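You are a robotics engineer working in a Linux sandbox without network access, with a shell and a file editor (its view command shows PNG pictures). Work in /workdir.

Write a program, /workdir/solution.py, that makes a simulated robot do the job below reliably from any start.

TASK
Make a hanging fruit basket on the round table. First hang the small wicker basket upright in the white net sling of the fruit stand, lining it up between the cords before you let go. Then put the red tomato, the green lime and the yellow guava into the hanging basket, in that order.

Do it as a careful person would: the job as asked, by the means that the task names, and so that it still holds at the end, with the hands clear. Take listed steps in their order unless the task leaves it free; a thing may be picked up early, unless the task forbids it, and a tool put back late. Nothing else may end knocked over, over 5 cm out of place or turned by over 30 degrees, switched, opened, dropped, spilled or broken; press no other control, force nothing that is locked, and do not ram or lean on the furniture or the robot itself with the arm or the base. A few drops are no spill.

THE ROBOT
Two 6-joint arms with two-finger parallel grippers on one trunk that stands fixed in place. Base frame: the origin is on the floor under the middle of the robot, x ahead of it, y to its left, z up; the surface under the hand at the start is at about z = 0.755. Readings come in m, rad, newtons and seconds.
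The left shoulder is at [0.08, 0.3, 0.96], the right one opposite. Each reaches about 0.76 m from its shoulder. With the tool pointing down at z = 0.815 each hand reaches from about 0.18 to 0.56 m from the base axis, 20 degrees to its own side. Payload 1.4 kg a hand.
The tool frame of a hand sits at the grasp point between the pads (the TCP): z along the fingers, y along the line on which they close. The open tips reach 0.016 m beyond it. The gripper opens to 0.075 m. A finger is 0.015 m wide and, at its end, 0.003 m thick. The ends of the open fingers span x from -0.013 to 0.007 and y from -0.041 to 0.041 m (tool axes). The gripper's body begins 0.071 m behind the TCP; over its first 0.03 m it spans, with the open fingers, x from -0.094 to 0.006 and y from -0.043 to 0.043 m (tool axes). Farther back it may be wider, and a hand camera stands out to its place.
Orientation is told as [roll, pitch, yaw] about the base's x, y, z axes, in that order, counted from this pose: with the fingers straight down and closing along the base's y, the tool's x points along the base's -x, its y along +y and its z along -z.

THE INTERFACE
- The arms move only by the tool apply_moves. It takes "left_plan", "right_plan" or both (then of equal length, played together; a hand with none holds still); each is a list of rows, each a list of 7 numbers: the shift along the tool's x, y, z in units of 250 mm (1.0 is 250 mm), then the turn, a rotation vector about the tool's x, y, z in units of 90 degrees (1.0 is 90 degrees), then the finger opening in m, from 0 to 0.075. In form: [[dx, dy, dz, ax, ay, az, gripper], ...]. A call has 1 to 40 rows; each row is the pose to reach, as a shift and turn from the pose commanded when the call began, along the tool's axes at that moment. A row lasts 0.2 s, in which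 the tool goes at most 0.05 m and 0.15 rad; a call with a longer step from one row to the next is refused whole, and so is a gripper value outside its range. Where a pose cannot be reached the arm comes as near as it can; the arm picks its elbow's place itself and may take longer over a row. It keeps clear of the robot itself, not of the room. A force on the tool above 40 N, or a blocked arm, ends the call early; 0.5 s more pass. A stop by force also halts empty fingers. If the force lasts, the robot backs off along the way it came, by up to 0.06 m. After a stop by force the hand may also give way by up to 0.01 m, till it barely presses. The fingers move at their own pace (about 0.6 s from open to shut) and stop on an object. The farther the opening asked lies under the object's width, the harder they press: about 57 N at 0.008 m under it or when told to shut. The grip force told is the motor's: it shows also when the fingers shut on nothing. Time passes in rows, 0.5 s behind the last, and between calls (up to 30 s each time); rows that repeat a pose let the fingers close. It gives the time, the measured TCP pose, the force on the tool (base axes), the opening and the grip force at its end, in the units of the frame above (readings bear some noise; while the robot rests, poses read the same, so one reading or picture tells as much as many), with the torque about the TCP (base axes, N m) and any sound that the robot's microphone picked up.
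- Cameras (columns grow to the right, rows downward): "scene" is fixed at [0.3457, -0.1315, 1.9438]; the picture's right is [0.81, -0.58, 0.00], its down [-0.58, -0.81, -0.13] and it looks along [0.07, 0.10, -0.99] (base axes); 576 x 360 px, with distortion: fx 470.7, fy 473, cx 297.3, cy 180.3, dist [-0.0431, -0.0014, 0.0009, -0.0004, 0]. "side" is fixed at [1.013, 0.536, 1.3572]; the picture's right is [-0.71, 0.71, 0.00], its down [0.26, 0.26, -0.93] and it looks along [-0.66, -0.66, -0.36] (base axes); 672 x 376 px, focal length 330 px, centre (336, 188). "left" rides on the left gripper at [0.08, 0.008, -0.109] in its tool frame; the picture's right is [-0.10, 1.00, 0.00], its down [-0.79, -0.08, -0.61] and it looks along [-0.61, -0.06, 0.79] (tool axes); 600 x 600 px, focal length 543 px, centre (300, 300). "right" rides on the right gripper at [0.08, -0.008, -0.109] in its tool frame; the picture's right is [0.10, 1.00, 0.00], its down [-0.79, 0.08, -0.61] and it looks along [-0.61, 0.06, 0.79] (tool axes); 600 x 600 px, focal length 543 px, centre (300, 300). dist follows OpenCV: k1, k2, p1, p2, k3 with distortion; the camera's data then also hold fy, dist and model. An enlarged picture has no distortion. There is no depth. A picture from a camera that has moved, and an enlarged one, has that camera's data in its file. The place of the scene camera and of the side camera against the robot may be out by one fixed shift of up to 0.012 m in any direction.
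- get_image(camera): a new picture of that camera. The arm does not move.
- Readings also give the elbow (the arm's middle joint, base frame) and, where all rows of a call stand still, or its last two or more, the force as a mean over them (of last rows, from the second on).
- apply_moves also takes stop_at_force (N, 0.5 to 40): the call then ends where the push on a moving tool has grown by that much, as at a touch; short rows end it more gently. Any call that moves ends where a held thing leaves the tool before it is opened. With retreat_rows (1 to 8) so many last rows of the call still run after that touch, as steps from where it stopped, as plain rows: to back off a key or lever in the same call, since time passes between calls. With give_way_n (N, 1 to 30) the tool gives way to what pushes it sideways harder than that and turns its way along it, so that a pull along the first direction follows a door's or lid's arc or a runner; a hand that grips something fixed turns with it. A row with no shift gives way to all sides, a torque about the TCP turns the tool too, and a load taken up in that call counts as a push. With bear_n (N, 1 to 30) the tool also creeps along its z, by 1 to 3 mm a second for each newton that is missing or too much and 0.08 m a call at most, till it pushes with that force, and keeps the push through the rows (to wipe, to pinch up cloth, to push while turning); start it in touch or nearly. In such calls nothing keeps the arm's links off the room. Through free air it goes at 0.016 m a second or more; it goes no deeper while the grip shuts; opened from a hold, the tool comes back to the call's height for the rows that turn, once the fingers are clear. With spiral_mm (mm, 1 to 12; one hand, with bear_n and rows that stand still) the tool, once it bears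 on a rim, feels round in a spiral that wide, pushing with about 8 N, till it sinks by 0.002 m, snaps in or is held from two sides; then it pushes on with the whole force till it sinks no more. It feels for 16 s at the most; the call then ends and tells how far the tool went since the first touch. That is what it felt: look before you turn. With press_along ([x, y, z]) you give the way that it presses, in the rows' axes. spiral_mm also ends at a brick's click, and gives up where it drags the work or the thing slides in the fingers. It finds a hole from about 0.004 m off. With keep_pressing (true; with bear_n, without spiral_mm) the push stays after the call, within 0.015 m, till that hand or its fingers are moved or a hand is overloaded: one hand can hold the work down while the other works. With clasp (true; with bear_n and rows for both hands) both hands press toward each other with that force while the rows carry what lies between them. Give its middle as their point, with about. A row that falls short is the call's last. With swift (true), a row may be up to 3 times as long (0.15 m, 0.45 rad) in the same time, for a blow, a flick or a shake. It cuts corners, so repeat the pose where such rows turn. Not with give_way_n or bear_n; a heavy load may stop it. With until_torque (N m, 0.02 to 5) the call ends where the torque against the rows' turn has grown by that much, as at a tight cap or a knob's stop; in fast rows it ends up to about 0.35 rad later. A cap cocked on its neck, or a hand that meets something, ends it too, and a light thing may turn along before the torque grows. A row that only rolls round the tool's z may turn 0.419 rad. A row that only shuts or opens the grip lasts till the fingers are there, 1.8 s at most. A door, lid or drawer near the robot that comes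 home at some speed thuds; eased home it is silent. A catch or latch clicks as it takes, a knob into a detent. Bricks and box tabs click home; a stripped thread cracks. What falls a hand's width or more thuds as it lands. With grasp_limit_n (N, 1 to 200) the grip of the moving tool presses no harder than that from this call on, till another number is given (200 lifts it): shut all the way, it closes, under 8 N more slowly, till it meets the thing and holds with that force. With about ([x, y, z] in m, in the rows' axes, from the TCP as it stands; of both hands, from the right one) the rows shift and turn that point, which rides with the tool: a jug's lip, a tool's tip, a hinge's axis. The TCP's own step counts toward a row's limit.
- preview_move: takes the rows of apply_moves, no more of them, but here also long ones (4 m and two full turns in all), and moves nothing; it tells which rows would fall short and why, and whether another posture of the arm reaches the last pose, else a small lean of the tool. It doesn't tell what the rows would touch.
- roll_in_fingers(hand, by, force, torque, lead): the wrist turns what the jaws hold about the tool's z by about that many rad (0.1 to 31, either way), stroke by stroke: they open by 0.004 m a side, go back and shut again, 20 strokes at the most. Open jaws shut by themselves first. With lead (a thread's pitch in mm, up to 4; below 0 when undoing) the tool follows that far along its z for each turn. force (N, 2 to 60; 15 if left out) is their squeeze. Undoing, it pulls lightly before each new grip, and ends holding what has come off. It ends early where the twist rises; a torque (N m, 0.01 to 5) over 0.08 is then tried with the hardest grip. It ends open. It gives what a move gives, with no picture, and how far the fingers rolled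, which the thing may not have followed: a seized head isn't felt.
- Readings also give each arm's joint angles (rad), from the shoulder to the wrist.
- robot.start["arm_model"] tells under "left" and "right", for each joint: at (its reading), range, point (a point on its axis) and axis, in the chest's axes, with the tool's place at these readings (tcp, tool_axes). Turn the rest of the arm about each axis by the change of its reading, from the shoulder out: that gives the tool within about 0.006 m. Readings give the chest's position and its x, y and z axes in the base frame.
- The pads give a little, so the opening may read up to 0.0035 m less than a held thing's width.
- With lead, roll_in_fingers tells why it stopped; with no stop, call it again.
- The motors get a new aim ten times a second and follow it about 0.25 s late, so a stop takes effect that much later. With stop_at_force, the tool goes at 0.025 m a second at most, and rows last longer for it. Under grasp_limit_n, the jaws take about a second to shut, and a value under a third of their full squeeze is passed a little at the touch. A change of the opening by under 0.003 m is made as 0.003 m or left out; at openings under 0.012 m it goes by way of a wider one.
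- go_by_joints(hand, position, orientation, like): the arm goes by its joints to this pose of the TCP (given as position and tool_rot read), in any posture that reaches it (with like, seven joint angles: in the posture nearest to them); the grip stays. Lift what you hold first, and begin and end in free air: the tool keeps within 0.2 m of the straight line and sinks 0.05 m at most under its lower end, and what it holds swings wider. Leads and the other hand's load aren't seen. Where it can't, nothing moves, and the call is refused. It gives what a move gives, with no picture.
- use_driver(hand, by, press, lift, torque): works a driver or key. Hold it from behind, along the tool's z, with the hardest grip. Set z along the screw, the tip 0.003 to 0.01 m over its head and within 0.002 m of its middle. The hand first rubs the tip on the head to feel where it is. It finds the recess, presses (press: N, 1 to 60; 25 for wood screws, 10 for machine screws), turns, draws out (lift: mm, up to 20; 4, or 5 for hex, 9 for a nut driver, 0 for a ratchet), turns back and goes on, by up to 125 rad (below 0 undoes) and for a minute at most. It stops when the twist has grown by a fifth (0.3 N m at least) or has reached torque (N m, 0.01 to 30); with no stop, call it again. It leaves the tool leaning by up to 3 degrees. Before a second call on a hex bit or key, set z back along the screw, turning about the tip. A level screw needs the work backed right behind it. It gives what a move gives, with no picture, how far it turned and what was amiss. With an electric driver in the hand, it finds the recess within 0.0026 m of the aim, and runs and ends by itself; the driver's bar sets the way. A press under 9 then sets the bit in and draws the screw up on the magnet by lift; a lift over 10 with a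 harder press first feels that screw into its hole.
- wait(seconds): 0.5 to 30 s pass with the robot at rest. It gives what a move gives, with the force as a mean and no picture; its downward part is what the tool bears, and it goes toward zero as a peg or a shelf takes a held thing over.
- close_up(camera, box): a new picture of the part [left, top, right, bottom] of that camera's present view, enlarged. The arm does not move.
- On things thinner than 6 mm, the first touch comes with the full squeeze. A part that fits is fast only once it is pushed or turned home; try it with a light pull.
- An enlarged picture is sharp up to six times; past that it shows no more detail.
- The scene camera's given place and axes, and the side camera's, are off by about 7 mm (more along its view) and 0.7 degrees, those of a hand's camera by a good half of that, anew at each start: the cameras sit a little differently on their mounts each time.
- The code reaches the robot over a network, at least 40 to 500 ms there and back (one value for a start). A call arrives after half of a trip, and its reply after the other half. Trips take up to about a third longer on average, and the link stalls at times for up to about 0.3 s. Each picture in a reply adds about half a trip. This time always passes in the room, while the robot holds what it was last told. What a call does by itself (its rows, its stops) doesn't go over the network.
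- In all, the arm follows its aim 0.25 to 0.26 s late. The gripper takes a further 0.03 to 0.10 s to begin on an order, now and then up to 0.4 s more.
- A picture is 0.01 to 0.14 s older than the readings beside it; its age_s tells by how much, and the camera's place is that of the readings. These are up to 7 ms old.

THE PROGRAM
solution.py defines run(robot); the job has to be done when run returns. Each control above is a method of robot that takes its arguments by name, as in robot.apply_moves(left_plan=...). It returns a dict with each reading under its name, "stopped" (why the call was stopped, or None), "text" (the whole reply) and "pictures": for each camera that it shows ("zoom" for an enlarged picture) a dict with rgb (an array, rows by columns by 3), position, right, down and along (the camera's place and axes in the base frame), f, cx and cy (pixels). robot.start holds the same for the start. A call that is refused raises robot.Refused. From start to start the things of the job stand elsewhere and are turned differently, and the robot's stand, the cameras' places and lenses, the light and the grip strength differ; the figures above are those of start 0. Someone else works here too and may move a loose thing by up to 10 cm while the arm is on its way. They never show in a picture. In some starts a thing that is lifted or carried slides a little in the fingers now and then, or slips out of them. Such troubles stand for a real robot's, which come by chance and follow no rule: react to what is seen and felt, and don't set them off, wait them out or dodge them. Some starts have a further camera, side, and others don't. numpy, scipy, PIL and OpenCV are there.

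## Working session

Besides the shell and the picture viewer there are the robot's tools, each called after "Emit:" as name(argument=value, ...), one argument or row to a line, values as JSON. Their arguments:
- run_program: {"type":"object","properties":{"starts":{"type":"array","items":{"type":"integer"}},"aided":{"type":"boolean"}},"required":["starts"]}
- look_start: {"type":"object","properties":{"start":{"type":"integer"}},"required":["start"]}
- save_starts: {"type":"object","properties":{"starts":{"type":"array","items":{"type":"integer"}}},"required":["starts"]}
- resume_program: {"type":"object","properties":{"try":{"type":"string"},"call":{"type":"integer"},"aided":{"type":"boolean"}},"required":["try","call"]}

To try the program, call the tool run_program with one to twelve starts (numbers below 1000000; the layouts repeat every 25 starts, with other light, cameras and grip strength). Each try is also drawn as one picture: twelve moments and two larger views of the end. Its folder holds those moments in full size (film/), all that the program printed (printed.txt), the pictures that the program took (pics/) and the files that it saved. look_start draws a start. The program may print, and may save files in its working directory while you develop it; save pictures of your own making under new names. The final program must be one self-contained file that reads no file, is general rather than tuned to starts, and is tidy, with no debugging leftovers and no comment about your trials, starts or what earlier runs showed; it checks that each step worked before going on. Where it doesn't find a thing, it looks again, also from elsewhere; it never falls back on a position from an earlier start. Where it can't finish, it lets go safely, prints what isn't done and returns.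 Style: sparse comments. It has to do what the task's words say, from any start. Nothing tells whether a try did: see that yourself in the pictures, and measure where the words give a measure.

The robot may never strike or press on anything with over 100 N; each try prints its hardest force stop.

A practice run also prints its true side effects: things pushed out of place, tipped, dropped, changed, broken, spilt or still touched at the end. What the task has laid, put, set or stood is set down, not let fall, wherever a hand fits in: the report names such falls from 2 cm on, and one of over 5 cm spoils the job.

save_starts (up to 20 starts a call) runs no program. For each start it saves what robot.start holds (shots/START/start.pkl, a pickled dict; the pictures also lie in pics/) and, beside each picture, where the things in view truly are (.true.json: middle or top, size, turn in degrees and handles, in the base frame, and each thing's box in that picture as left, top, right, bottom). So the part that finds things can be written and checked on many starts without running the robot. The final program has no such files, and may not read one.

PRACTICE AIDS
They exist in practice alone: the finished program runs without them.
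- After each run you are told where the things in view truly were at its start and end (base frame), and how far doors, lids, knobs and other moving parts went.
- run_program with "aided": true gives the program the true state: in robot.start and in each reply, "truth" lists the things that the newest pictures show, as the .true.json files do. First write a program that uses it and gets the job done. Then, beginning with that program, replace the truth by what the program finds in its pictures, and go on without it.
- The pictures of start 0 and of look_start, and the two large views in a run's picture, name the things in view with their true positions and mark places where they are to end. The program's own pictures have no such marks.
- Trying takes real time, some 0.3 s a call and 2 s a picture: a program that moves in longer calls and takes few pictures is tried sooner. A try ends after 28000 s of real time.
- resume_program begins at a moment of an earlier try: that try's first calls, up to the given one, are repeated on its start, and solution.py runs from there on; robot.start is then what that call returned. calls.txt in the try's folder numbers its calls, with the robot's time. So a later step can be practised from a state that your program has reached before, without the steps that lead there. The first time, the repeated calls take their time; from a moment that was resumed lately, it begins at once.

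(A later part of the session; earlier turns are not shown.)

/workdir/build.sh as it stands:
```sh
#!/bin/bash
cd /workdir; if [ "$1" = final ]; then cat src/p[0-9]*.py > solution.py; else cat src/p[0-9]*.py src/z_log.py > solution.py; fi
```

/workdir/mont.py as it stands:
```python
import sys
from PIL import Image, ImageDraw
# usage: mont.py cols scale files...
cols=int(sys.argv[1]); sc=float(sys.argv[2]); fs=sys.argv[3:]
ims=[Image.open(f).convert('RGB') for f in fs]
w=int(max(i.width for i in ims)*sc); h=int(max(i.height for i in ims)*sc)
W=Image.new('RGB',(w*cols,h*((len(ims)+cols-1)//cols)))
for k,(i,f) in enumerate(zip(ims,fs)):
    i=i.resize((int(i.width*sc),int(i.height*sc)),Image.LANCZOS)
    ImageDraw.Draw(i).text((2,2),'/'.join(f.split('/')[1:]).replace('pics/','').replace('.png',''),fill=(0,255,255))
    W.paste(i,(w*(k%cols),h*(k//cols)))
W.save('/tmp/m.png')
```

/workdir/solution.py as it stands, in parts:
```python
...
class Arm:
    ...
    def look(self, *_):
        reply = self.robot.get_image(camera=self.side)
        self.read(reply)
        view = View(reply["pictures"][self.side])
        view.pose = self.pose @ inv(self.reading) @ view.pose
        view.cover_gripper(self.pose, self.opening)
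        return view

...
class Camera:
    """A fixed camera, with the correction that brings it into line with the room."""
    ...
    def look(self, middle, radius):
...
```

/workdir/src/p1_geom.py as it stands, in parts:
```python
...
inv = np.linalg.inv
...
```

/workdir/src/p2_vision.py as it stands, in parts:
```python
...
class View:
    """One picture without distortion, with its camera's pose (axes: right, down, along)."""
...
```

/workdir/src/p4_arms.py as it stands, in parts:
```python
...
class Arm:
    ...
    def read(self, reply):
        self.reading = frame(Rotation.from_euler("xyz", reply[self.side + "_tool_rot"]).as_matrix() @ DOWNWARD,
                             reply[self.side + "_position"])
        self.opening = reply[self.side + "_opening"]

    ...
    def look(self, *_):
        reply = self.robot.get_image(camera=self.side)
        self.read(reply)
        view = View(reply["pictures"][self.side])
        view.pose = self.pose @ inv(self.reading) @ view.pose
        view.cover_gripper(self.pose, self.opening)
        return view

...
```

Emit:
run_program(
  starts=[0],
  aided=true,
)

```text
start 0: the program ran to its end; ended at 7 s after 5 calls; force stops 0; side effects: none; picture: runs/011_start0/film.png
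truly, at the start (base frame, m): bread basket middle [0.53, 0.17, 0.789], turned -48.0 degrees; macrame banana stand middle [0.543, -0.119, 0.939], turned 135.0 degrees; plum tomato middle [0.334, -0.116, 0.778], turned 18.0 degrees; lime middle [0.412, 0.096, 0.777], turned 79.0 degrees; guava middle [0.245, -0.028, 0.777], turned -75.0 degrees; straw mat middle [0.61, -0.128, 0.757], turned 135.0 degrees; shopping note middle [0.731, 0.066, 0.755], its own corners [[0.796, 0.075, 0.755], [0.696, 0.121, 0.755], [0.666, 0.058, 0.755], [0.766, 0.011, 0.756]], 100% lying open
truly, at the end (base frame, m): bread basket middle [0.53, 0.17, 0.789], turned -48.0 degrees; macrame banana stand middle [0.543, -0.119, 0.939], turned 135.0 degrees; plum tomato middle [0.334, -0.116, 0.778], turned 18.0 degrees; lime middle [0.412, 0.096, 0.777], turned 79.0 degrees; guava middle [0.245, -0.028, 0.777], turned -75.0 degrees; straw mat middle [0.61, -0.128, 0.757], turned 135.0 degrees
[1 0s]  fit stand 1 q 0.35 d [ 1.9 -0.8 -1.1] [ 0.1 -0.  -0.3] scene
[1 0s]  fit stand 1 q 0.30 d [-1.6  6.3 -4.1] [ 0.4  0.1 -2.2] scene
[2 0s]  fruit scene q 1.00 tomato [213.4 144.2  19.1] yaw 22 | true [211.9 145.7  19. ] tilt 0 yaw 18.0
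[2 0s]  fruit scene q 1.00 lime [307.  -61.   18.1] yaw 96 | true [306.7 -59.4  18. ] tilt 0 yaw 79.0
[2 0s]  fruit scene q 1.00 guava [337.  144.5  18.2] yaw 117 | true [337.1 146.4  18. ] tilt 0 yaw -75.0
[3 0s]  fit baske 1 q 0.33 d [ 2.  -6.2 -0.5] [-0. -0. -0.] scene
 line 1137, in run
    try: _run(_Rec(robot))
         ~~~~^^^^^^^^^^^^^
  File "solution.py", line 1077, in run
    job.hang_basket()
    ~~~~~~~~~~~~~~~^^
  File "solution.py", line 936, in hang_basket
    arm, in_hand = self.take_basket()
                   ~~~~~~~~~~~~~~~~^^
  File "solution.py", line 908, in take_basket
    self.watch(arm)
    ~~~~~~~~~~^^^^^
  File "solution.py", line 839, in watch
    if self.aligned_view(arm) is None:
       ~~~~~~~~~~~~~~~~~^^^^^
  File "solution.py", line 826, in aligned_view
    view = camera.look(pivot, 0.19)
  File "solution.py", line 603, in look
    self.read(reply)
    ~~~~~~~~~^^^^^^^
  File "solution.py", line 541, in read
    self.reading = frame(Rotation.from_euler("xyz", reply[self.side + "_tool_rot"]).as_matrix() @ DOWNWARD,
                                                    ~~~~~^^^^^^^^^^^^^^^^^^^^^^^^^
KeyError: 'left_tool_rot'

end tomato [213.4 144.2  19.5] yaw 22 | true [211.9 145.7  19. ] tilt 0 yaw 18.0
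end lime [307.  -61.   18.2] yaw 96 | true [306.7 -59.4  18. ] tilt 0 yaw 79.0
end guava [337.  144.5  18.8] yaw 117 | true [337.1 146.4  18. ] tilt 0 yaw -75.0
end basket [ 278.6 -195.5   29.5] tilt 0.0 | true [ 275.5 -195.2   30. ] tilt 0 yaw -48.0
```

```bash
cd /workdir; python - <<'E'
s=open('src/p4_arms.py').read()
s=s.replace('''        reply = self.robot.get_image(camera=self.side)
        self.read(reply)
        view = View(reply["pictures"][self.side])
        view.pose = self.pose @ inv(self.reading) @ view.pose
''','''        view = View(self.robot.get_image(camera=self.side)["pictures"][self.side])
        self.reading = view.pose @ inv(self.mount)
        view.pose = self.pose @ self.mount
''')
open('src/p4_arms.py','w').write(s)
E
./build.sh; wc -l src/p*.py
```

```text
  170 src/p1_geom.py
  182 src/p2_vision.py
  120 src/p3_find.py
  162 src/p4_arms.py
   97 src/p5_room.py
  347 src/p6_job.py
 1078 total
```

Emit:
run_program(
  starts=[0],
  aided=true,
)

```text
start 0: the program ran to its end; ended at 153 s after 110 calls; force stops 0; side effects: none; picture: runs/012_start0/film.png
truly, at the start (base frame, m): bread basket middle [0.53, 0.17, 0.789], turned -48.0 degrees; macrame banana stand middle [0.543, -0.119, 0.939], turned 135.0 degrees; plum tomato middle [0.334, -0.116, 0.778], turned 18.0 degrees; lime middle [0.412, 0.096, 0.777], turned 79.0 degrees; guava middle [0.245, -0.028, 0.777], turned -75.0 degrees; straw mat middle [0.61, -0.128, 0.757], turned 135.0 degrees; shopping note middle [0.731, 0.066, 0.755], its own corners [[0.796, 0.075, 0.755], [0.696, 0.121, 0.755], [0.666, 0.058, 0.755], [0.766, 0.011, 0.756]], 100% lying open
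truly, at the end (base frame, m): bread basket middle [0.514, -0.09, 1.02], turned -39.0 degrees; macrame banana stand middle [0.549, -0.124, 0.939], turned 135.0 degrees; plum tomato middle [0.5, -0.054, 1.012], turned 9.0 degrees; lime middle [0.499, -0.1, 1.016], turned -91.0 degrees; guava middle [0.245, -0.028, 0.777], turned -75.0 degrees; straw mat middle [0.611, -0.129, 0.757], turned 135.0 degrees
[81 105s]  fruit scene q 0.83 tomato [142.3 -20.  250.1] yaw -3 | true [146.1 -13.4 253. ] tilt 65 yaw 8.0
[82 105s]  fruit scene q 1.00 lime [311.9 -66.8  18.2] yaw 98 | true [314.4 -58.7  18. ] tilt 0 yaw 79.0
[82 105s]  fruit scene q 1.00 guava [341.4 138.9  18.2] yaw 114 | true [344.8 147.1  18. ] tilt 0 yaw -75.0
[84 115s]  fruit right q 0.85 lime [336.2 -78.9   8. ] yaw 99 | true [314.4 -58.7  18. ] tilt 0 yaw 79.0
[90 125s] fingers right (0, 6) opening 0.0402 tcp [339.2 -77.1  19.2] head 91 pitch 20
[100 141s] fingers right (0.052199999999999996,) opening 0.0522 tcp [ 90.4  -8.1 272.6] head -15 pitch 50
[103 145s]  fit stand 1 q 0.29 d [-0.  -0.5 -0.7] [ 0.1  0.2 -0. ] right
[103 145s]  bias right [-11.9  16.7   0.3] [-0.2  2.2  2.8]
[104 145s]  fit stand 1 q 0.25 d [-0.7 -0.  -0.1] [-0.  0.  0.] scene
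[105 145s]  fit stand 1 q 0.31 d [ 0.1 -0.3 -0.2] [ 0. -0. -0.] side
[106 145s]  fit stand 1 q 0.29 d [ 0.   0.2 -0.2] [0.1 0.1 0.1] right
[106 145s]  bias right [-12.2  17.    0.6] [-0.3  2.2  2.7]
[106 145s]  fit baske 3 q 0.31 d [ 6.  -4.4  2.4] [-0.3  1.9 -0. ] right
[106 145s] measured basket [109.9  -1.7 265.3] tilt 7.4 | true [110.8   0.7 261. ] tilt 8 yaw -39.0
[107 145s]  fruit scene q 0.85 tomato [142.  -20.3 251.6] yaw 178 | true [146.1 -14.8 253. ] tilt 65 yaw 9.0
[107 145s]  fruit scene q 0.98 lime [109.6  10.4 254.3] yaw -2 | true [114.3  18.4 257. ] tilt 88 yaw -91.0
[108 145s]  fruit scene q 1.00 guava [340.9 138.1  18.2] yaw 114 | true [344.8 147.1  18. ] tilt 0 yaw -75.0
[110 153s]  fruit right q 0.42 guava [373.1 126.   12.8] yaw 35 | true [344.8 147.1  18. ] tilt 0 yaw -75.0
[110 153s] SETBACK the guava is not where it was
Traceback (most recent call last):
  File "solution.py", line 1136, in run
    try: _run(_Rec(robot))
         ~~~~^^^^^^^^^^^^^
  File "solution.py", line 1078, in run
    job.put_fruit(name)
    ~~~~~~~~~~~~~^^^^^^
  File "solution.py", line 1042, in put_fruit
    arm, in_hand = self.take_fruit(name)
                   ~~~~~~~~~~~~~~~^^^^^^
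  File "solution.py", line 992, in take_fruit
    raise Setback(f"the {name} is not where it was")
<run_path>.Setback: the guava is not where it was

end tomato [142.  -20.3 251.6] yaw 178 | true [146.1 -14.8 253. ] tilt 65 yaw 9.0
end lime [109.6  10.4 254.3] yaw -2 | true [114.3  18.4 257. ] tilt 88 yaw -91.0
end guava [340.9 138.1  18.8] yaw 114 | true [344.8 147.1  18. ] tilt 0 yaw -75.0
end basket [109.9  -1.7 265.3] tilt 7.4 | true [110.8   0.7 261. ] tilt 8 yaw -39.0
```

```bash
cd /workdir; head -c 9000 runs/012_start0/printed.txt | cut -c1-150 | head -75
```

```text
[1 0s]  fit stand 1 q 0.35 d [ 1.9 -0.8 -1.1] [ 0.1 -0.  -0.3] scene
[1 0s]  fit stand 1 q 0.30 d [-1.6  6.3 -4.1] [ 0.4  0.1 -2.2] scene
[2 0s]  fruit scene q 1.00 tomato [213.4 144.2  19.1] yaw 22 | true [211.9 145.7  19. ] tilt 0 yaw 18.0
[2 0s]  fruit scene q 1.00 lime [307.  -61.   18.1] yaw 96 | true [306.7 -59.4  18. ] tilt 0 yaw 79.0
[2 0s]  fruit scene q 1.00 guava [337.  144.5  18.2] yaw 117 | true [337.1 146.4  18. ] tilt 0 yaw -75.0
[3 0s]  fit baske 1 q 0.33 d [ 2.  -6.2 -0.5] [-0. -0. -0.] scene
[5 6s]  fit stand 1 q 0.39 d [ -0.6 -23.4   3.1] [-2.1 -0.9 -1.7] left
[5 6s]  bias left [-2.1 12.3  6.2] [2.1 0.9 1.7]
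[7 10s]  fit baske 1 q 0.30 d [6.9 1.5 3.8] [-0.8  0.6  0.5] left
[10 17s] fingers left (0, 40) opening 0.0051 tcp [ 310.7 -267.9   44.9] head -36 pitch 46
[13 21s]  fit stand 1 q 0.33 d [ 17.5 -17.8   6.9] [ 0.1 -1.9 -2.1] right
[13 21s]  bias right [-7.8 11.4 -0.5] [-0.1  1.9  2.1]
[18 31s]  fit stand 1 q 0.22 d [-0.8  1.4 -0.3] [0.1 0.1 0. ] scene
[19 31s]  fit stand 1 q 0.35 d [  5.  -10.3  17.4] [-0.4  0.3  0. ] side
[20 31s]  fit stand 1 q 0.33 d [-0.1 -0.2 -0. ] [ 0.1 -0.1 -0.1] right
[20 31s]  bias right [-7.4 11.7  0.1] [-0.3  2.   2.2]
[20 31s]  fit baske 3 q 0.28 d [-8.2  4.3 -3.5] [-1.2 -2.6  0. ] right
[20 31s] measured basket [120.2   2.5 306.5] tilt 2.1 | true [121.4   2.8 305. ] tilt 2 yaw -35.0
[24 37s]  fit stand 1 q 0.23 d [0.  0.6 0. ] [-0.  0.  0.] scene
[25 37s]  fit stand 1 q 0.32 d [0.2 0.  0.2] [-0.  0. -0.] side
[26 37s]  fit stand 1 q 0.29 d [-0.1  0.1 -0. ] [ 0.1 -0.  -0. ] right
[26 37s]  bias right [-7.1 11.7  0.4] [-0.4  2.   2.2]
[26 37s]  fit baske 3 q 0.29 d [-3.1 -1.9  1.3] [ 0.  -0.7  0. ] right
[26 37s] measured basket [112.4   3.3 293.2] tilt 0.5 | true [112.2   2.1 291. ] tilt 2 yaw -36.0
[30 42s]  fit stand 1 q 0.22 d [-0.1 -0.6 -0.2] [0.1 0.  0. ] scene
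[31 42s]  fit stand 1 q 0.31 d [ 0.1 -0.1 -0.1] [-0.  0. -0.] side
[32 42s]  fit stand 1 q 0.30 d [0.1 0.  0.2] [ 0.2 -0.1 -0. ] right
[32 42s]  bias right [-6.9 12.   0.9] [-0.5  2.1  2.2]
[32 42s]  fit baske 3 q 0.29 d [-0.5 -0.  -1. ] [-0.1  0.1  0. ] right
[32 42s] measured basket [112.2  -0.2 273.6] tilt 0.2 | true [110.8  -2.1 272. ] tilt 2 yaw -36.0
[35 47s]  fit stand 1 q 0.22 d [ 0.5 -3.3  0.2] [-0.1 -0.1 -0.1] scene
[36 47s]  fit stand 1 q 0.31 d [0.1 0.  0.1] [-0.  0. -0.] side
[37 47s]  fit stand 1 q 0.28 d [-0.   0.3 -0.1] [ 0.1 -0.1  0. ] right
[37 47s]  bias right [-6.9 12.   1.3] [-0.6  2.1  2.2]
[37 47s]  fit baske 3 q 0.28 d [-1.7  5.   2.3] [ 0.6  1.2 -0. ] right
[37 47s] measured basket [115.8  -2.  270.2] tilt 0.6 | true [110.1  -1.4 267. ] tilt 1 yaw -36.0
[40 51s]  fit stand 1 q 0.23 d [-0.5 -0.8  0. ] [-0. -0. -0.] scene
[41 51s]  fit stand 1 q 0.32 d [ 0.4 -0.1 -0.2] [-0.  0. -0.] side
[42 51s]  fit stand 1 q 0.30 d [ 0.4 -0.1  0.1] [ 0.2 -0.  -0.2] right
[42 51s]  bias right [-6.9 12.   1.6] [-0.8  2.1  2.4]
[42 51s]  fit baske 3 q 0.29 d [ 0.7  1.1 -0.7] [ 1.8  0.2 -0. ] right
[42 51s] measured basket [114.6  -0.8 267.2] tilt 1.8 | true [110.1   0.  265. ] tilt 1 yaw -36.0
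[45 56s]  fit stand 1 q 0.22 d [ 0.8 -1.2 -0. ] [ 0.  -0.  -0.1] scene
[46 56s]  fit stand 1 q 0.31 d [ 5.6 -3.8  0.1] [0.  0.  0.1] side
[47 56s]  fit stand 1 q 0.28 d [ 5.3 -5.4  0. ] [-0.1 -0.3 -0.8] right
[47 56s]  bias right [-9.5 14.8  2.3] [-0.7  2.4  3.1]
[47 56s]  fit baske 3 q 0.28 d [-0.2  1.7  0.2] [-0.6  0.1  0. ] right
[47 56s] measured basket [109.2  -1.7 266. ] tilt 1.4 | true [110.1   0.  264. ] tilt 3 yaw -36.0
[48 60s] fingers left (0.04,) opening 0.0402 tcp [146.2 -57.6 277.9] head -22 pitch 45
[51 66s]  fit stand 1 q 0.23 d [-0.2 -0.3 -0.1] [ 0. -0. -0.] scene
[52 66s]  fit stand 1 q 0.32 d [ 0.7 -0.3  0.1] [-0.  0. -0.] side
[53 66s]  fit stand 1 q 0.29 d [ 0.9  0.7 -0.9] [0.  0.3 0.1] right
[53 66s]  bias right [-11.4  14.6   2.5] [-0.7  2.1  3. ]
[53 66s]  fit baske 3 q 0.31 d [-8.4  1.6 -1.4] [-4.3 -2.  -0. ] right
[53 66s] measured basket [116.2   3.  264.6] tilt 6.1 | true [111.5   0.  262. ] tilt 5 yaw -37.0
[55 69s]  fit stand 1 q 0.29 d [-0.6  1.  -0.4] [-0.1 -0.   0.3] right
[55 69s]  bias right [-11.4  14.    2.8] [-0.6  2.2  2.7]
[56 69s]  fruit scene q 1.00 tomato [215.7 141.4  19.1] yaw 21 | true [219.7 146.4  19. ] tilt 0 yaw 18.0
[56 69s]  fruit scene q 1.00 lime [309.9 -63.3  18.2] yaw 97 | true [314.4 -58.7  18. ] tilt 0 yaw 79.0
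[56 69s]  fruit scene q 1.00 guava [339.4 141.9  18.2] yaw 112 | true [344.8 147.1  18. ] tilt 0 yaw -75.0
[58 73s]  fruit right q 0.83 tomato [224.8 126.7   4.7] yaw 18 | true [219.7 146.4  19. ] tilt 0 yaw 18.0
[64 85s] fingers right (0, 6) opening 0.0696 tcp [229.4 127.6  17.3] head 24 pitch 19
[74 101s] fingers right (0.054599999999999996,) opening 0.0546 tcp [132.6   6.5 282.5] head 0 pitch 42
[77 105s]  fit stand 1 q 0.27 d [ 1.4 -2.4  1.1] [-0.2 -0.1 -0.1] right
[77 105s]  bias right [-12.   15.7   1.6] [-0.5  2.3  2.9]
[78 105s]  fit stand 1 q 0.23 d [-0.8 -3.4 -0. ] [-0.1  0.  -0. ] scene
[79 105s]  fit stand 1 q 0.31 d [ 0.1 -0.1  0.1] [-0.  0. -0.] side
[80 105s]  fit stand 1 q 0.28 d [-0.6 -1.   1.1] [-0.4 -0.2  0.2] right
[80 105s]  bias right [-11.5  16.2   0. ] [-0.1  2.4  2.7]
[80 105s]  fit baske 3 q 0.30 d [ 1.9  3.4 -1.7] [-1.3  2.4 -0. ] right
[80 105s] measured basket [117.2  -0.6 262.9] tilt 6.9 | true [110.8   0.7 261. ] tilt 8 yaw -39.0
[81 105s]  fruit scene q 0.83 tomato [142.3 -20.  250.1] yaw -3 | true [146.1 -13.4 253. ] tilt 65 yaw 8.0
[82 105s]  fruit scene q 1.00 lime [311.9 -66.8  18.2] yaw 98 | true [314.4 -58.7  18. ] tilt 0 yaw 79.0
[82 105s]  fruit scene q 1.00 guava [341.4 138.9  18.2] yaw 114 | true [344.8 147.1  18. ] tilt 0 yaw -75.0
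[84 115s]  fruit right q 0.85 lime [336.2 -78.9   8. ] yaw 99 | true [314.4 -58.7  18. ] tilt 0 yaw 79.0
```

View /workdir/runs/012_start0/film.png

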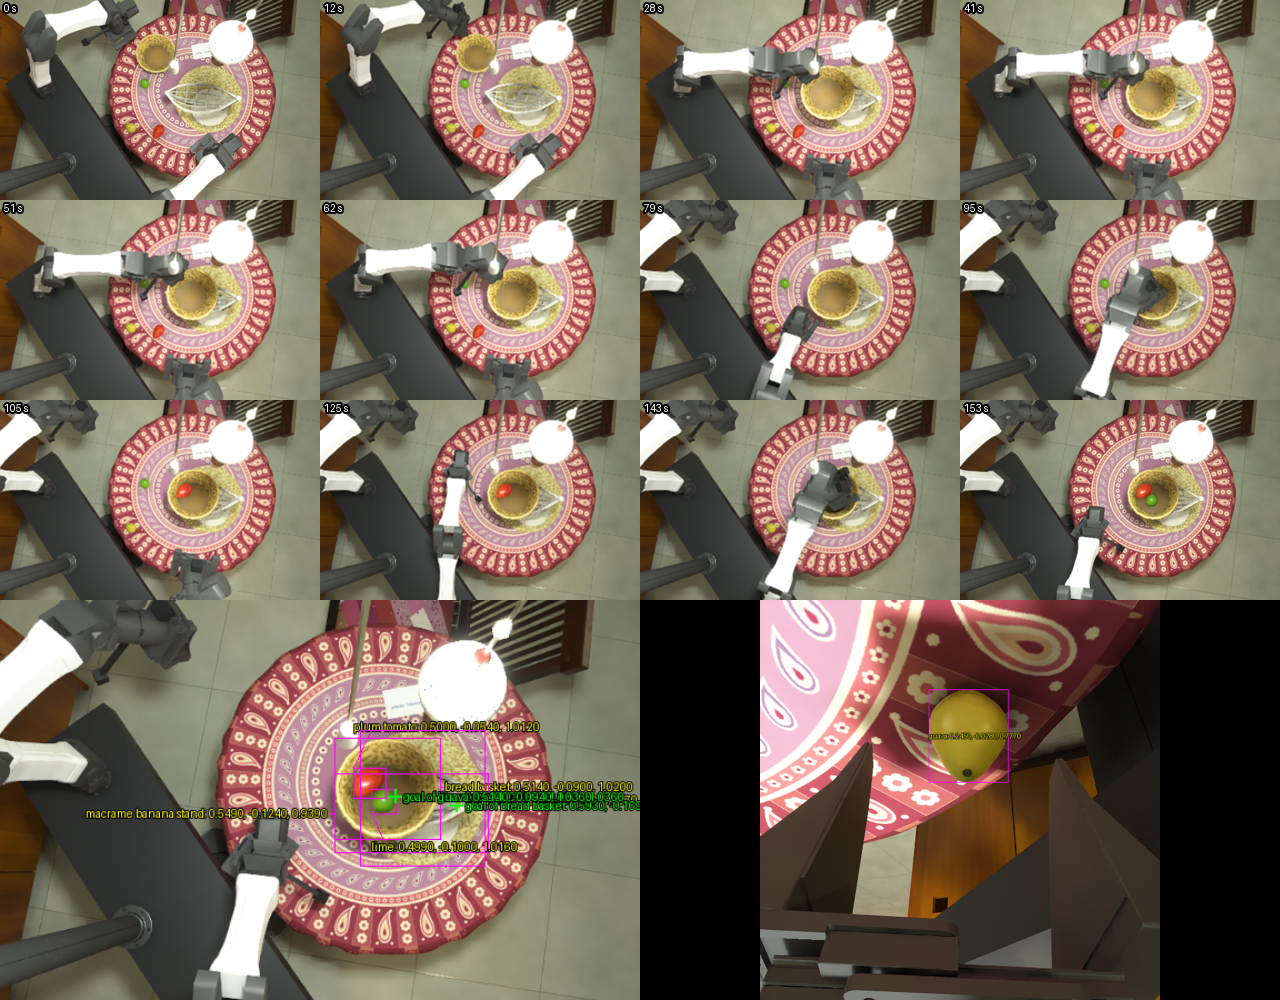

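```bash
cd /workdir; ls runs/012_start0/pics | grep right.png | tr '\n' ' '; python - <<'E'
exec(open('dev.py').read())
L=pickle.load(open('runs/012_start0/log.pkl','rb'))
for r in L[56:70]+L[82:93]:
    p=r['reply']
    n='tomato' if r['n']<80 else 'lime'
    print(r['n'],r['call'],r['kw'],p.get('t'),p.get('right_position'),p.get('right_opening'),p.get('right_gripper_force'),p.get('right_wrist_force'),'cmd',r['arms']['right'][2][:3,3],r['truth'][n]['centre'],r['truth'][n]['tilt'])
E
P=runs/012_start0/pics; python mont.py 4 0.7 $(ls $P/*right.png | tail -16 | sed -n '1,4p;7,10p')
```

```text
000_right.png 016_right.png 024_right.png 031_right.png 038_right.png 044_right.png 050_right.png 056_right.png 063_right.png 066_right.png 070_right.png 083_right.png 085_right.png 089_right.png 093_right.png 097_right.png 102_right.png 114_right.png 116_right.png 119_right.png 124_right.png 127_right.png 132_right.png 57 apply_moves {} 73.3 [0.3169, -0.1224, 0.8454] 0.075 0.0 [-2.0, -2.8, 0.3] cmd [ 0.3672 -0.259   1.1374] [0.334, -0.116, 0.778] 0
58 get_image {'camera': 'right'} None None None None None cmd [ 0.3154 -0.1233  0.8415] [0.334, -0.116, 0.778] 0
59 apply_moves {} 75.0 [0.3207, -0.1074, 0.8071] 0.075 0.1 [-3.0, -3.0, 0.8] cmd [ 0.3154 -0.1233  0.8415] [0.334, -0.116, 0.778] 0
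60 apply_moves {} 76.3 [0.3371, -0.0976, 0.7775] 0.075 0.1 [-5.5, -2.9, 4.4] cmd [ 0.3241 -0.1046  0.807 ] [0.334, -0.116, 0.778] 0
61 apply_moves {} 77.3 [0.338, -0.0978, 0.7759] 0.0747 0.1 [-5.6, -2.8, 12.7] cmd [ 0.3412 -0.0969  0.7751] [0.334, -0.116, 0.778] 0
62 apply_moves {} 78.2 [0.3386, -0.0976, 0.7743] 0.0747 0.0 [-10.1, -6.6, 26.9] cmd [ 0.3458 -0.0975  0.7615] [0.334, -0.116, 0.778] 0
63 apply_moves {} 79.1 [0.3377, -0.0965, 0.7737] 0.0747 0.1 [-6.9, -8.9, 31.4] cmd [ 0.3495 -0.098   0.7495] [0.334, -0.116, 0.778] 0
64 apply_moves {'grasp_limit_n': 6} 85.4 [0.3378, -0.0957, 0.7735] 0.0696 4.0 [-9.3, -7.7, 30.7] cmd [ 0.3526 -0.0986  0.7439] [0.334, -0.116, 0.778] 0
65 apply_moves {} 87.4 [0.3377, -0.1048, 0.798] 0.0498 0.0 [0.5, 0.3, -1.0] cmd [ 0.3526 -0.0986  0.7439] [0.334, -0.116, 0.778] 0
66 apply_moves {} 94.6 [0.4832, -0.0741, 1.1041] 0.0426 6.5 [-5.8, -2.9, -5.5] cmd [ 0.338  -0.105   0.8009] [0.482, -0.079, 1.079] 18
67 apply_moves {} 95.6 [0.4882, -0.0772, 1.1049] 0.0426 6.5 [-9.4, -6.0, -9.1] cmd [ 0.4888 -0.0762  1.1055] [0.487, -0.082, 1.08] 18
68 get_image {'camera': 'right'} None None None None None cmd [ 0.4945 -0.0784  1.107 ] [0.488, -0.082, 1.08] 18
69 apply_moves {} 97.2 [0.4911, -0.0752, 1.0538] 0.0426 6.4 [7.5, 6.5, 4.3] cmd [ 0.4945 -0.0784  1.107 ] [0.49, -0.081, 1.027] 18
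70 get_image {'camera': 'right'} None None None None None cmd [ 0.4949 -0.0772  1.0625] [0.49, -0.081, 1.027] 18
83 apply_moves {} 115.2 [0.4096, 0.0758, 0.8466] 0.0744 0.0 [-3.5, -2.3, 0.5] cmd [ 0.3672 -0.2584  1.1371] [0.412, 0.096, 0.777] 0
84 get_image {'camera': 'right'} None None None None None cmd [0.4147 0.0749 0.843 ] [0.412, 0.096, 0.777] 0
85 apply_moves {} 117.0 [0.4091, 0.1065, 0.818] 0.0744 0.1 [0.9, 0.2, 0.0] cmd [0.4147 0.0749 0.843 ] [0.412, 0.096, 0.777] 0
86 apply_moves {} 118.3 [0.4068, 0.1191, 0.7815] 0.0744 0.1 [-9.1, -11.3, 1.7] cmd [0.4098 0.1066 0.8136] [0.412, 0.096, 0.777] 0
87 apply_moves {} 119.2 [0.4071, 0.121, 0.7797] 0.0744 0.0 [2.5, 0.2, 3.0] cmd [0.4065 0.1205 0.7769] [0.412, 0.096, 0.777] 0
88 apply_moves {} 120.1 [0.4072, 0.1213, 0.7791] 0.0744 0.5 [3.4, 0.2, 7.8] cmd [0.4055 0.126  0.7653] [0.412, 0.096, 0.777] 0
89 apply_moves {} 121.0 [0.4067, 0.1215, 0.7786] 0.0744 0.1 [-1.9, -6.0, 10.3] cmd [0.4042 0.1295 0.7556] [0.412, 0.096, 0.777] 0
90 apply_moves {'grasp_limit_n': 6} 125.1 [0.4024, 0.1254, 0.7782] 0.0402 5.8 [-2.0, -4.5, 9.8] cmd [0.4029 0.1328 0.75  ] [0.411, 0.098, 0.778] 4
91 apply_moves {} 126.7 [0.4, 0.1149, 0.7923] 0.0402 5.1 [7.0, 8.4, -1.8] cmd [0.4029 0.1328 0.75  ] [0.405, 0.091, 0.789] 5
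92 apply_moves {} 134.2 [0.5313, -0.096, 1.1026] 0.0402 5.0 [-2.9, -2.2, -3.3] cmd [0.4033 0.1156 0.8052] [0.52, -0.097, 1.09] 28
93 apply_moves {} 135.1 [0.5336, -0.0967, 1.1064] 0.0402 5.0 [-9.1, -6.9, -8.0] cmd [ 0.5335 -0.0968  1.1046] [0.522, -0.098, 1.094] 28
```

View /tmp/m.png

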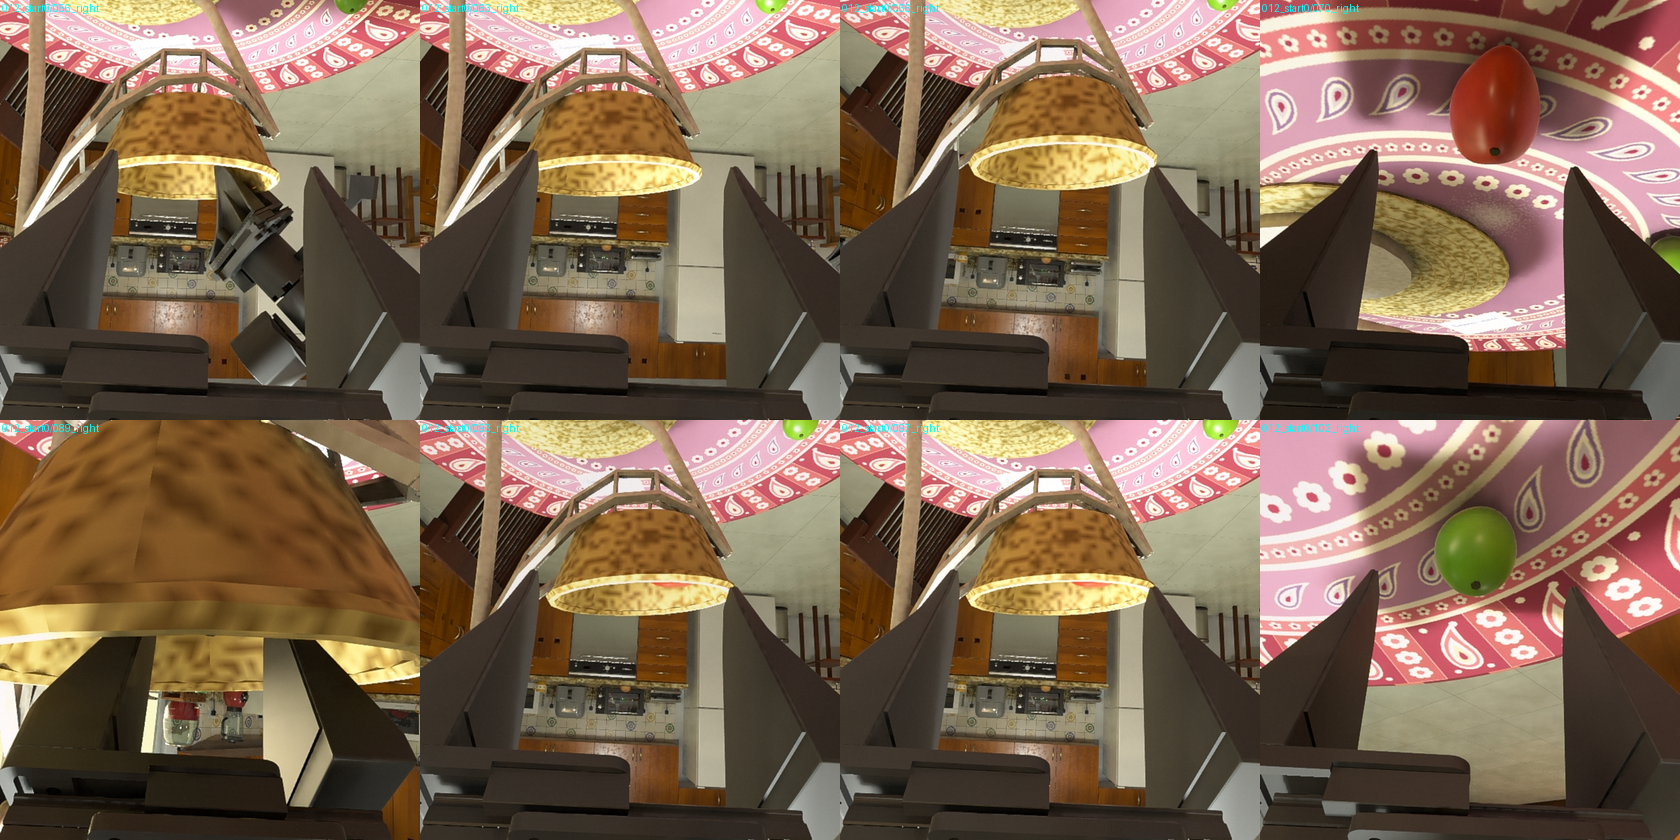

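```bash
cd /workdir; grep -v '^left t\|^right t' runs/008_start0/printed.txt | cut -c1-160 | head -50; sed -n '/^def run/,$p' runs/008_start0/solution.py
```

```text
   basket uvz [ 0.277 -0.249  0.03 ] tilt 0 yaw -49.0 [0.755, 0.823]
   basket uvz [ 0.284 -0.243  0.06 ] tilt 2 yaw -49.0 [0.781, 0.858]
   basket uvz [ 0.126 -0.004  0.274] tilt 2 yaw -79.0 [0.996, 1.069]
try 0.122 0
   basket uvz [0.12  0.    0.267] tilt 2 yaw -79.0 [0.989, 1.062]
   basket uvz [ 0.117 -0.001  0.261] tilt 6 yaw -78.0 [0.974, 1.066]
try 0.128 0
   basket uvz [ 0.126 -0.001  0.269] tilt 3 yaw -82.0 [0.989, 1.067]
   basket uvz [ 0.122 -0.002  0.261] tilt 10 yaw -80.0 [0.967, 1.073]
try 0.135 0
   basket uvz [0.129 0.001 0.271] tilt 3 yaw -83.0 [0.991, 1.069]
   basket uvz [0.126 0.    0.261] tilt 11 yaw -82.0 [0.964, 1.076]
try 0.108 0
   basket uvz [ 0.108 -0.001  0.268] tilt 9 yaw -94.0 [0.978, 1.076]
   basket uvz [0.114 0.    0.262] tilt 1 yaw -95.0 [0.985, 1.057]
try 0.124 0.006
   basket uvz [0.124 0.007 0.269] tilt 12 yaw -92.0 [0.973, 1.083]
   basket uvz [0.124 0.006 0.261] tilt 13 yaw -92.0 [0.965, 1.075]
try 0.124 -0.012
   basket uvz [ 0.124 -0.011  0.269] tilt 11 yaw -94.0 [0.974, 1.081]
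   basket uvz [ 0.124 -0.004  0.261] tilt 12 yaw -95.0 [0.963, 1.077]
try 0.124 0.018
   basket uvz [0.124 0.018 0.27 ] tilt 21 yaw -75.0 [0.958, 1.1]
   basket uvz [0.127 0.013 0.263] tilt 21 yaw -77.0 [0.955, 1.09]
try 0.124 0
   basket uvz [0.127 0.013 0.263] tilt 21 yaw -77.0 [0.955, 1.09]
   basket uvz [0.127 0.013 0.263] tilt 21 yaw -77.0 [0.955, 1.09]
   basket uvz [0.127 0.013 0.263] tilt 21 yaw -77.0 [0.955, 1.09]
   basket uvz [0.127 0.013 0.263] tilt 21 yaw -77.0 [0.955, 1.09]
   basket uvz [0.127 0.013 0.263] tilt 21 yaw -77.0 [0.955, 1.09]
[0.4869 0.1674 0.9193] [[-0.65606206  0.71216949  0.2497943 ]
 [ 0.66744695  0.70199758 -0.24842294]
 [-0.35227423  0.00374358 -0.93588934]]
def run(robot):
    log=[]
    L=Arm(robot,'left',log); R=Arm(robot,'right',log)
    c=np.array(truth(robot.start,'stand')['centre']); o=c-0.062*U-[0,0,.18]
    b=np.array(truth(robot.start,'basket')['centre']); b[2]=.755
    Rt=aim(np.radians(35),np.radians(42)); tgt=o+0.12*U+[0,0,.24]
    R.go([(tgt-0.36*Rt@rv([0,.15,0])@[-0.61,0,0.79]-Rt@[0.08,0,-0.109],Rt)])
    for k in range(4):
        b=np.array(truth(L.r,'basket')['centre']); b[2]=.755
        al=np.arctan2(b[1]-.3,b[0]-.06)+np.pi-np.radians(45); g,G=wall_grip(al,np.radians(-42),1)
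        d=unit(G@[0.5,0,0.85])
        L.go([(L.cp+[-.03,0,.06],L.cR),(b+g-0.07*d,G)],grip=0.05)
        if np.linalg.norm((truth(L.r,'basket')['centre']-b)[:2])>.005: continue
        L.go([(b+g,G)],step=.015)
        r=L.go([(b+g,G)]*3,grip=0.0,grasp_limit_n=40); bt(r,o)
        if L.open>.003: break
        L.go([(b+g-0.07*d,G)],grip=0.05)
    r=L.go([(b+g+[0,0,.05],G)],step=.015); bc,t=bt(r,o)
    
    seat=o+0.122*U+[0,0,.224]; az=np.arctan2(seat[1]-.3,seat[0]-.06)
    g2,G2=wall_grip(az+np.pi-np.radians(45),np.radians(-42),1)
    mid=b+g+[-.08,-.03,0]; mid[2]=seat[2]+g2[2]+.05
    r=L.go([(mid,G),(seat+g2+[0,0,.04]+.05*U,G2),(seat+g2+[0,0,.025],G2)]); bt(r,o)

    import io,contextlib
    for u,v in [(.122,0),(.128,0),(.135,0),(.108,0),(.124,.006),(.124,-.012),(.124,.018),(.124,0)]:
        with contextlib.redirect_stdout(io.StringIO()):
            seat=o+u*U+v*V+[0,0,.264]
            for h in (.02,.012,.006,.002):
                bc,t=bt(L.r,o)
                assert np.linalg.norm(seat-bc)<.06
                r=L.go([(L.cp+seat+[0,0,h]-bc,G2)],step=.01)
        print('try',u,v); bt(L.r,o)
        with contextlib.redirect_stdout(io.StringIO()):
            r=L.go([(L.cp,G2)]*8,grip=0.04)
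        bt(r,o)
        with contextlib.redirect_stdout(io.StringIO()):
            if (u,v)!=(.124,0):
                r=L.go([(L.cp,G2)]*3,grip=0.0); r=L.go([(L.cp+[0,0,.02],G2)])
    r=L.go([(L.cp-.07*unit(G2@[0.5,0,0.85]),G2)],step=.015); bt(r,o)
    r=L.go([([.4,.25,1.06],aim(np.radians(-45),np.radians(45)))],grip=.075); bt(r,o)
    r=L.go([([.5,.2,1.0],aim(np.radians(-45),np.radians(20)))],grip=.05); bt(r,o)
    r=robot.close_up(camera='side',box=[350,100,540,290])
    robot.close_up(camera='scene',box=[170,0,370,150])
    print(L.p,L.R)
    pickle.dump(log,open('log.pkl','wb'))
```

```bash
cd /workdir; P=runs/012_start0/pics; ls $P/*.png | sed 's/.*\///' | tr '\n' ' '; python mont.py 4 0.7 $P/083_right.png $P/085_right.png $P/114_right.png $P/116_right.png $P/132_right.png $P/009_left.png $P/012_left.png $P/128_zoom.png
```

```text
000_left.png 000_right.png 000_scene.png 000_side.png 001_zoom.png 002_zoom.png 003_zoom.png 006_left.png 008_left.png 016_right.png 022_zoom.png 023_zoom.png 024_right.png 029_zoom.png 030_zoom.png 031_right.png 036_zoom.png 037_zoom.png 038_right.png 042_zoom.png 043_zoom.png 044_right.png 048_zoom.png 049_zoom.png 050_right.png 053_zoom.png 054_zoom.png 056_right.png 061_zoom.png 062_zoom.png 063_right.png 066_right.png 067_zoom.png 070_right.png 083_right.png 085_right.png 089_right.png 093_right.png 095_zoom.png 096_zoom.png 097_right.png 098_zoom.png 099_zoom.png 102_right.png 114_right.png 116_right.png 119_right.png 124_right.png 125_zoom.png 126_zoom.png 127_right.png 128_zoom.png 129_zoom.png 132_right.png Traceback (most recent call last):
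  File "/workdir/mont.py", line 5, in <module>
    ims=[Image.open(f).convert('RGB') for f in fs]
         ~~~~~~~~~~^^^
    fp = builtins.open(filename, "rb")
FileNotFoundError: [Errno 2] No such file or directory: 'runs/012_start0/pics/009_left.png'
```

```bash
cd /workdir; P=runs/012_start0/pics; python mont.py 4 0.7 $P/083_right.png $P/085_right.png $P/114_right.png $P/116_right.png $P/006_left.png $P/008_left.png $P/128_zoom.png $P/125_zoom.png
```

```text
(no output)
```

View /tmp/m.png

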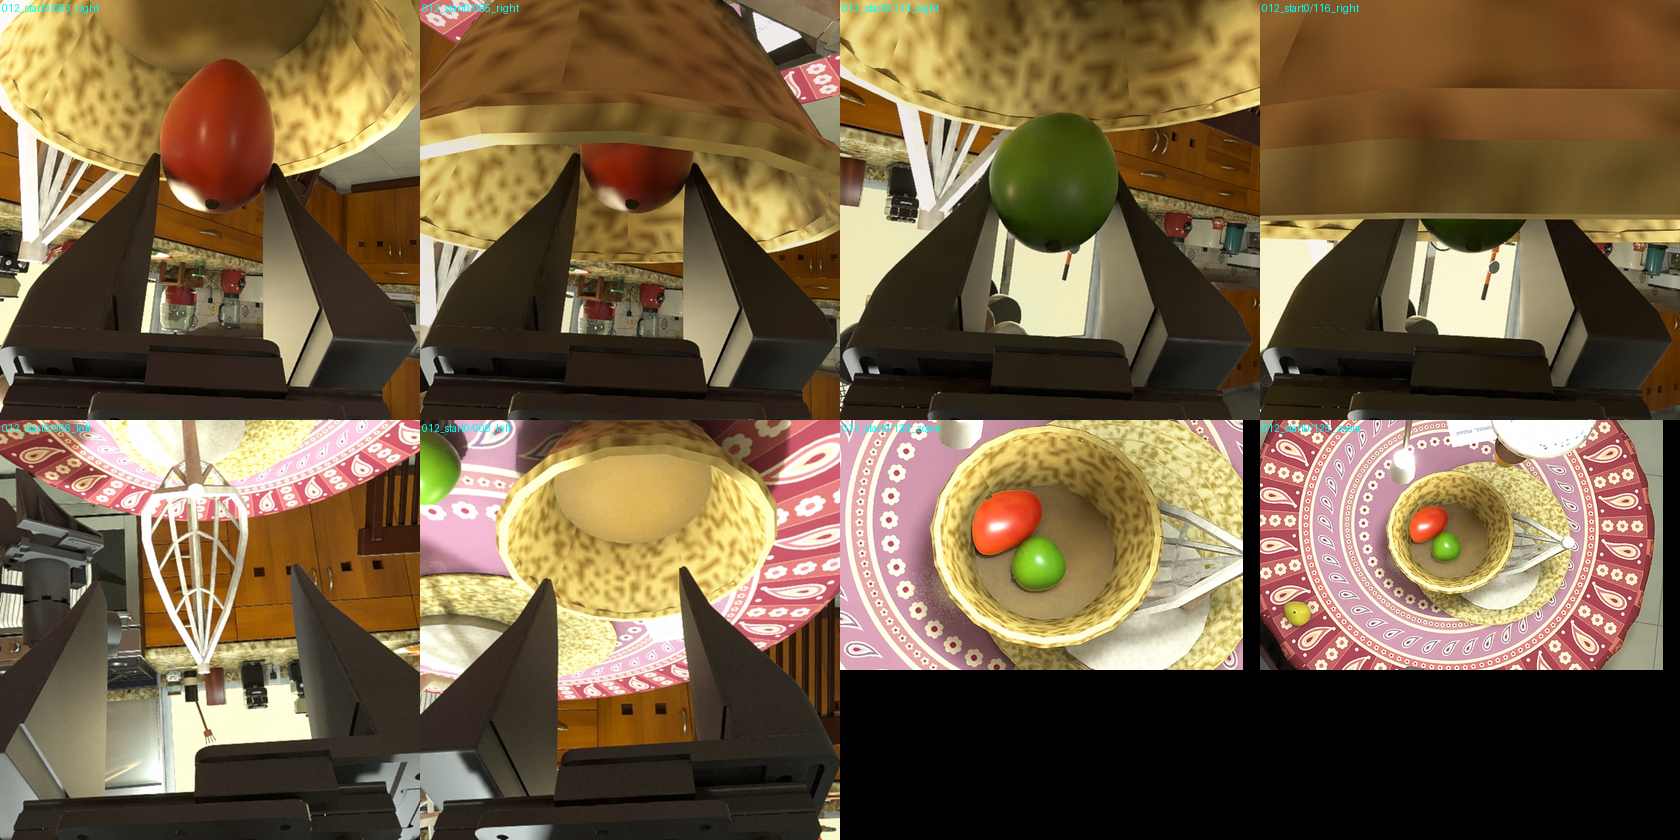

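```bash
cd /workdir; cat > src/e6.py <<'E'


def run(robot):
    c=Camera(robot,'scene')
    T={t['name']:t for t in robot.start['truth']}
    for n in ('plum tomato','lime','guava','bread basket'):
        c.look(np.array(T[n]['centre']),.11 if 'basket' in n else .05)
    if 'side' in robot.start['pictures']:
        c=Camera(robot,'side')
        for n in ('plum tomato','lime','guava'): c.look(np.array(T[n]['centre']),.05)
E
cat src/p[1-4]*.py src/e6.py > solution.py
```

```text
(no output)
```

Emit:
run_program(
  starts=[4,7],
  aided=true,
)

```text
start 4: the program ran to its end; ended at 5 s after 7 calls; force stops 0; side effects: none; picture: runs/013_start4/film.png
truly, at the start (base frame, m): bread basket middle [0.566, 0.127, 0.789], turned 135.0 degrees; macrame banana stand middle [0.578, -0.154, 0.939], turned 135.0 degrees; plum tomato middle [0.38, -0.179, 0.778], turned 116.0 degrees; lime middle [0.455, 0.018, 0.777], turned -172.0 degrees; guava middle [0.291, -0.061, 0.777], turned 68.0 degrees; straw mat middle [0.646, -0.164, 0.757], turned 135.0 degrees
truly, at the end (base frame, m): bread basket middle [0.566, 0.127, 0.789], turned 135.0 degrees; macrame banana stand middle [0.578, -0.154, 0.939], turned 135.0 degrees; plum tomato middle [0.38, -0.179, 0.778], turned 116.0 degrees; lime middle [0.455, 0.018, 0.777], turned -172.0 degrees; guava middle [0.291, -0.061, 0.777], turned 68.0 degrees; straw mat middle [0.646, -0.164, 0.757], turned 135.0 degrees

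start 7: the program ran to its end; ended at 1 s after 7 calls; force stops 0; side effects: none; picture: runs/013_start7/film.png
truly, at the start (base frame, m): bread basket middle [0.454, 0.236, 0.789], turned 52.0 degrees; macrame banana stand middle [0.507, -0.083, 0.939], turned 135.0 degrees; plum tomato middle [0.255, -0.019, 0.778], turned 88.0 degrees; lime middle [0.338, 0.143, 0.777], turned 83.0 degrees; guava middle [0.363, 0.06, 0.777], turned -119.0 degrees; straw mat middle [0.575, -0.093, 0.757], turned 135.0 degrees; shopping note middle [0.696, 0.102, 0.755], its own corners [[0.76, 0.11, 0.755], [0.661, 0.157, 0.755], [0.631, 0.093, 0.755], [0.731, 0.047, 0.756]], 100% lying open
truly, at the end (base frame, m): bread basket middle [0.454, 0.236, 0.789], turned 52.0 degrees; macrame banana stand middle [0.507, -0.083, 0.939], turned 135.0 degrees; plum tomato middle [0.255, -0.019, 0.778], turned 88.0 degrees; lime middle [0.338, 0.143, 0.777], turned 83.0 degrees; guava middle [0.363, 0.06, 0.777], turned -119.0 degrees; straw mat middle [0.575, -0.093, 0.757], turned 135.0 degrees; shopping note middle [0.696, 0.102, 0.755], its own corners [[0.76, 0.11, 0.755], [0.661, 0.157, 0.755], [0.631, 0.093, 0.755], [0.731, 0.047, 0.756]], 100% lying open
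```

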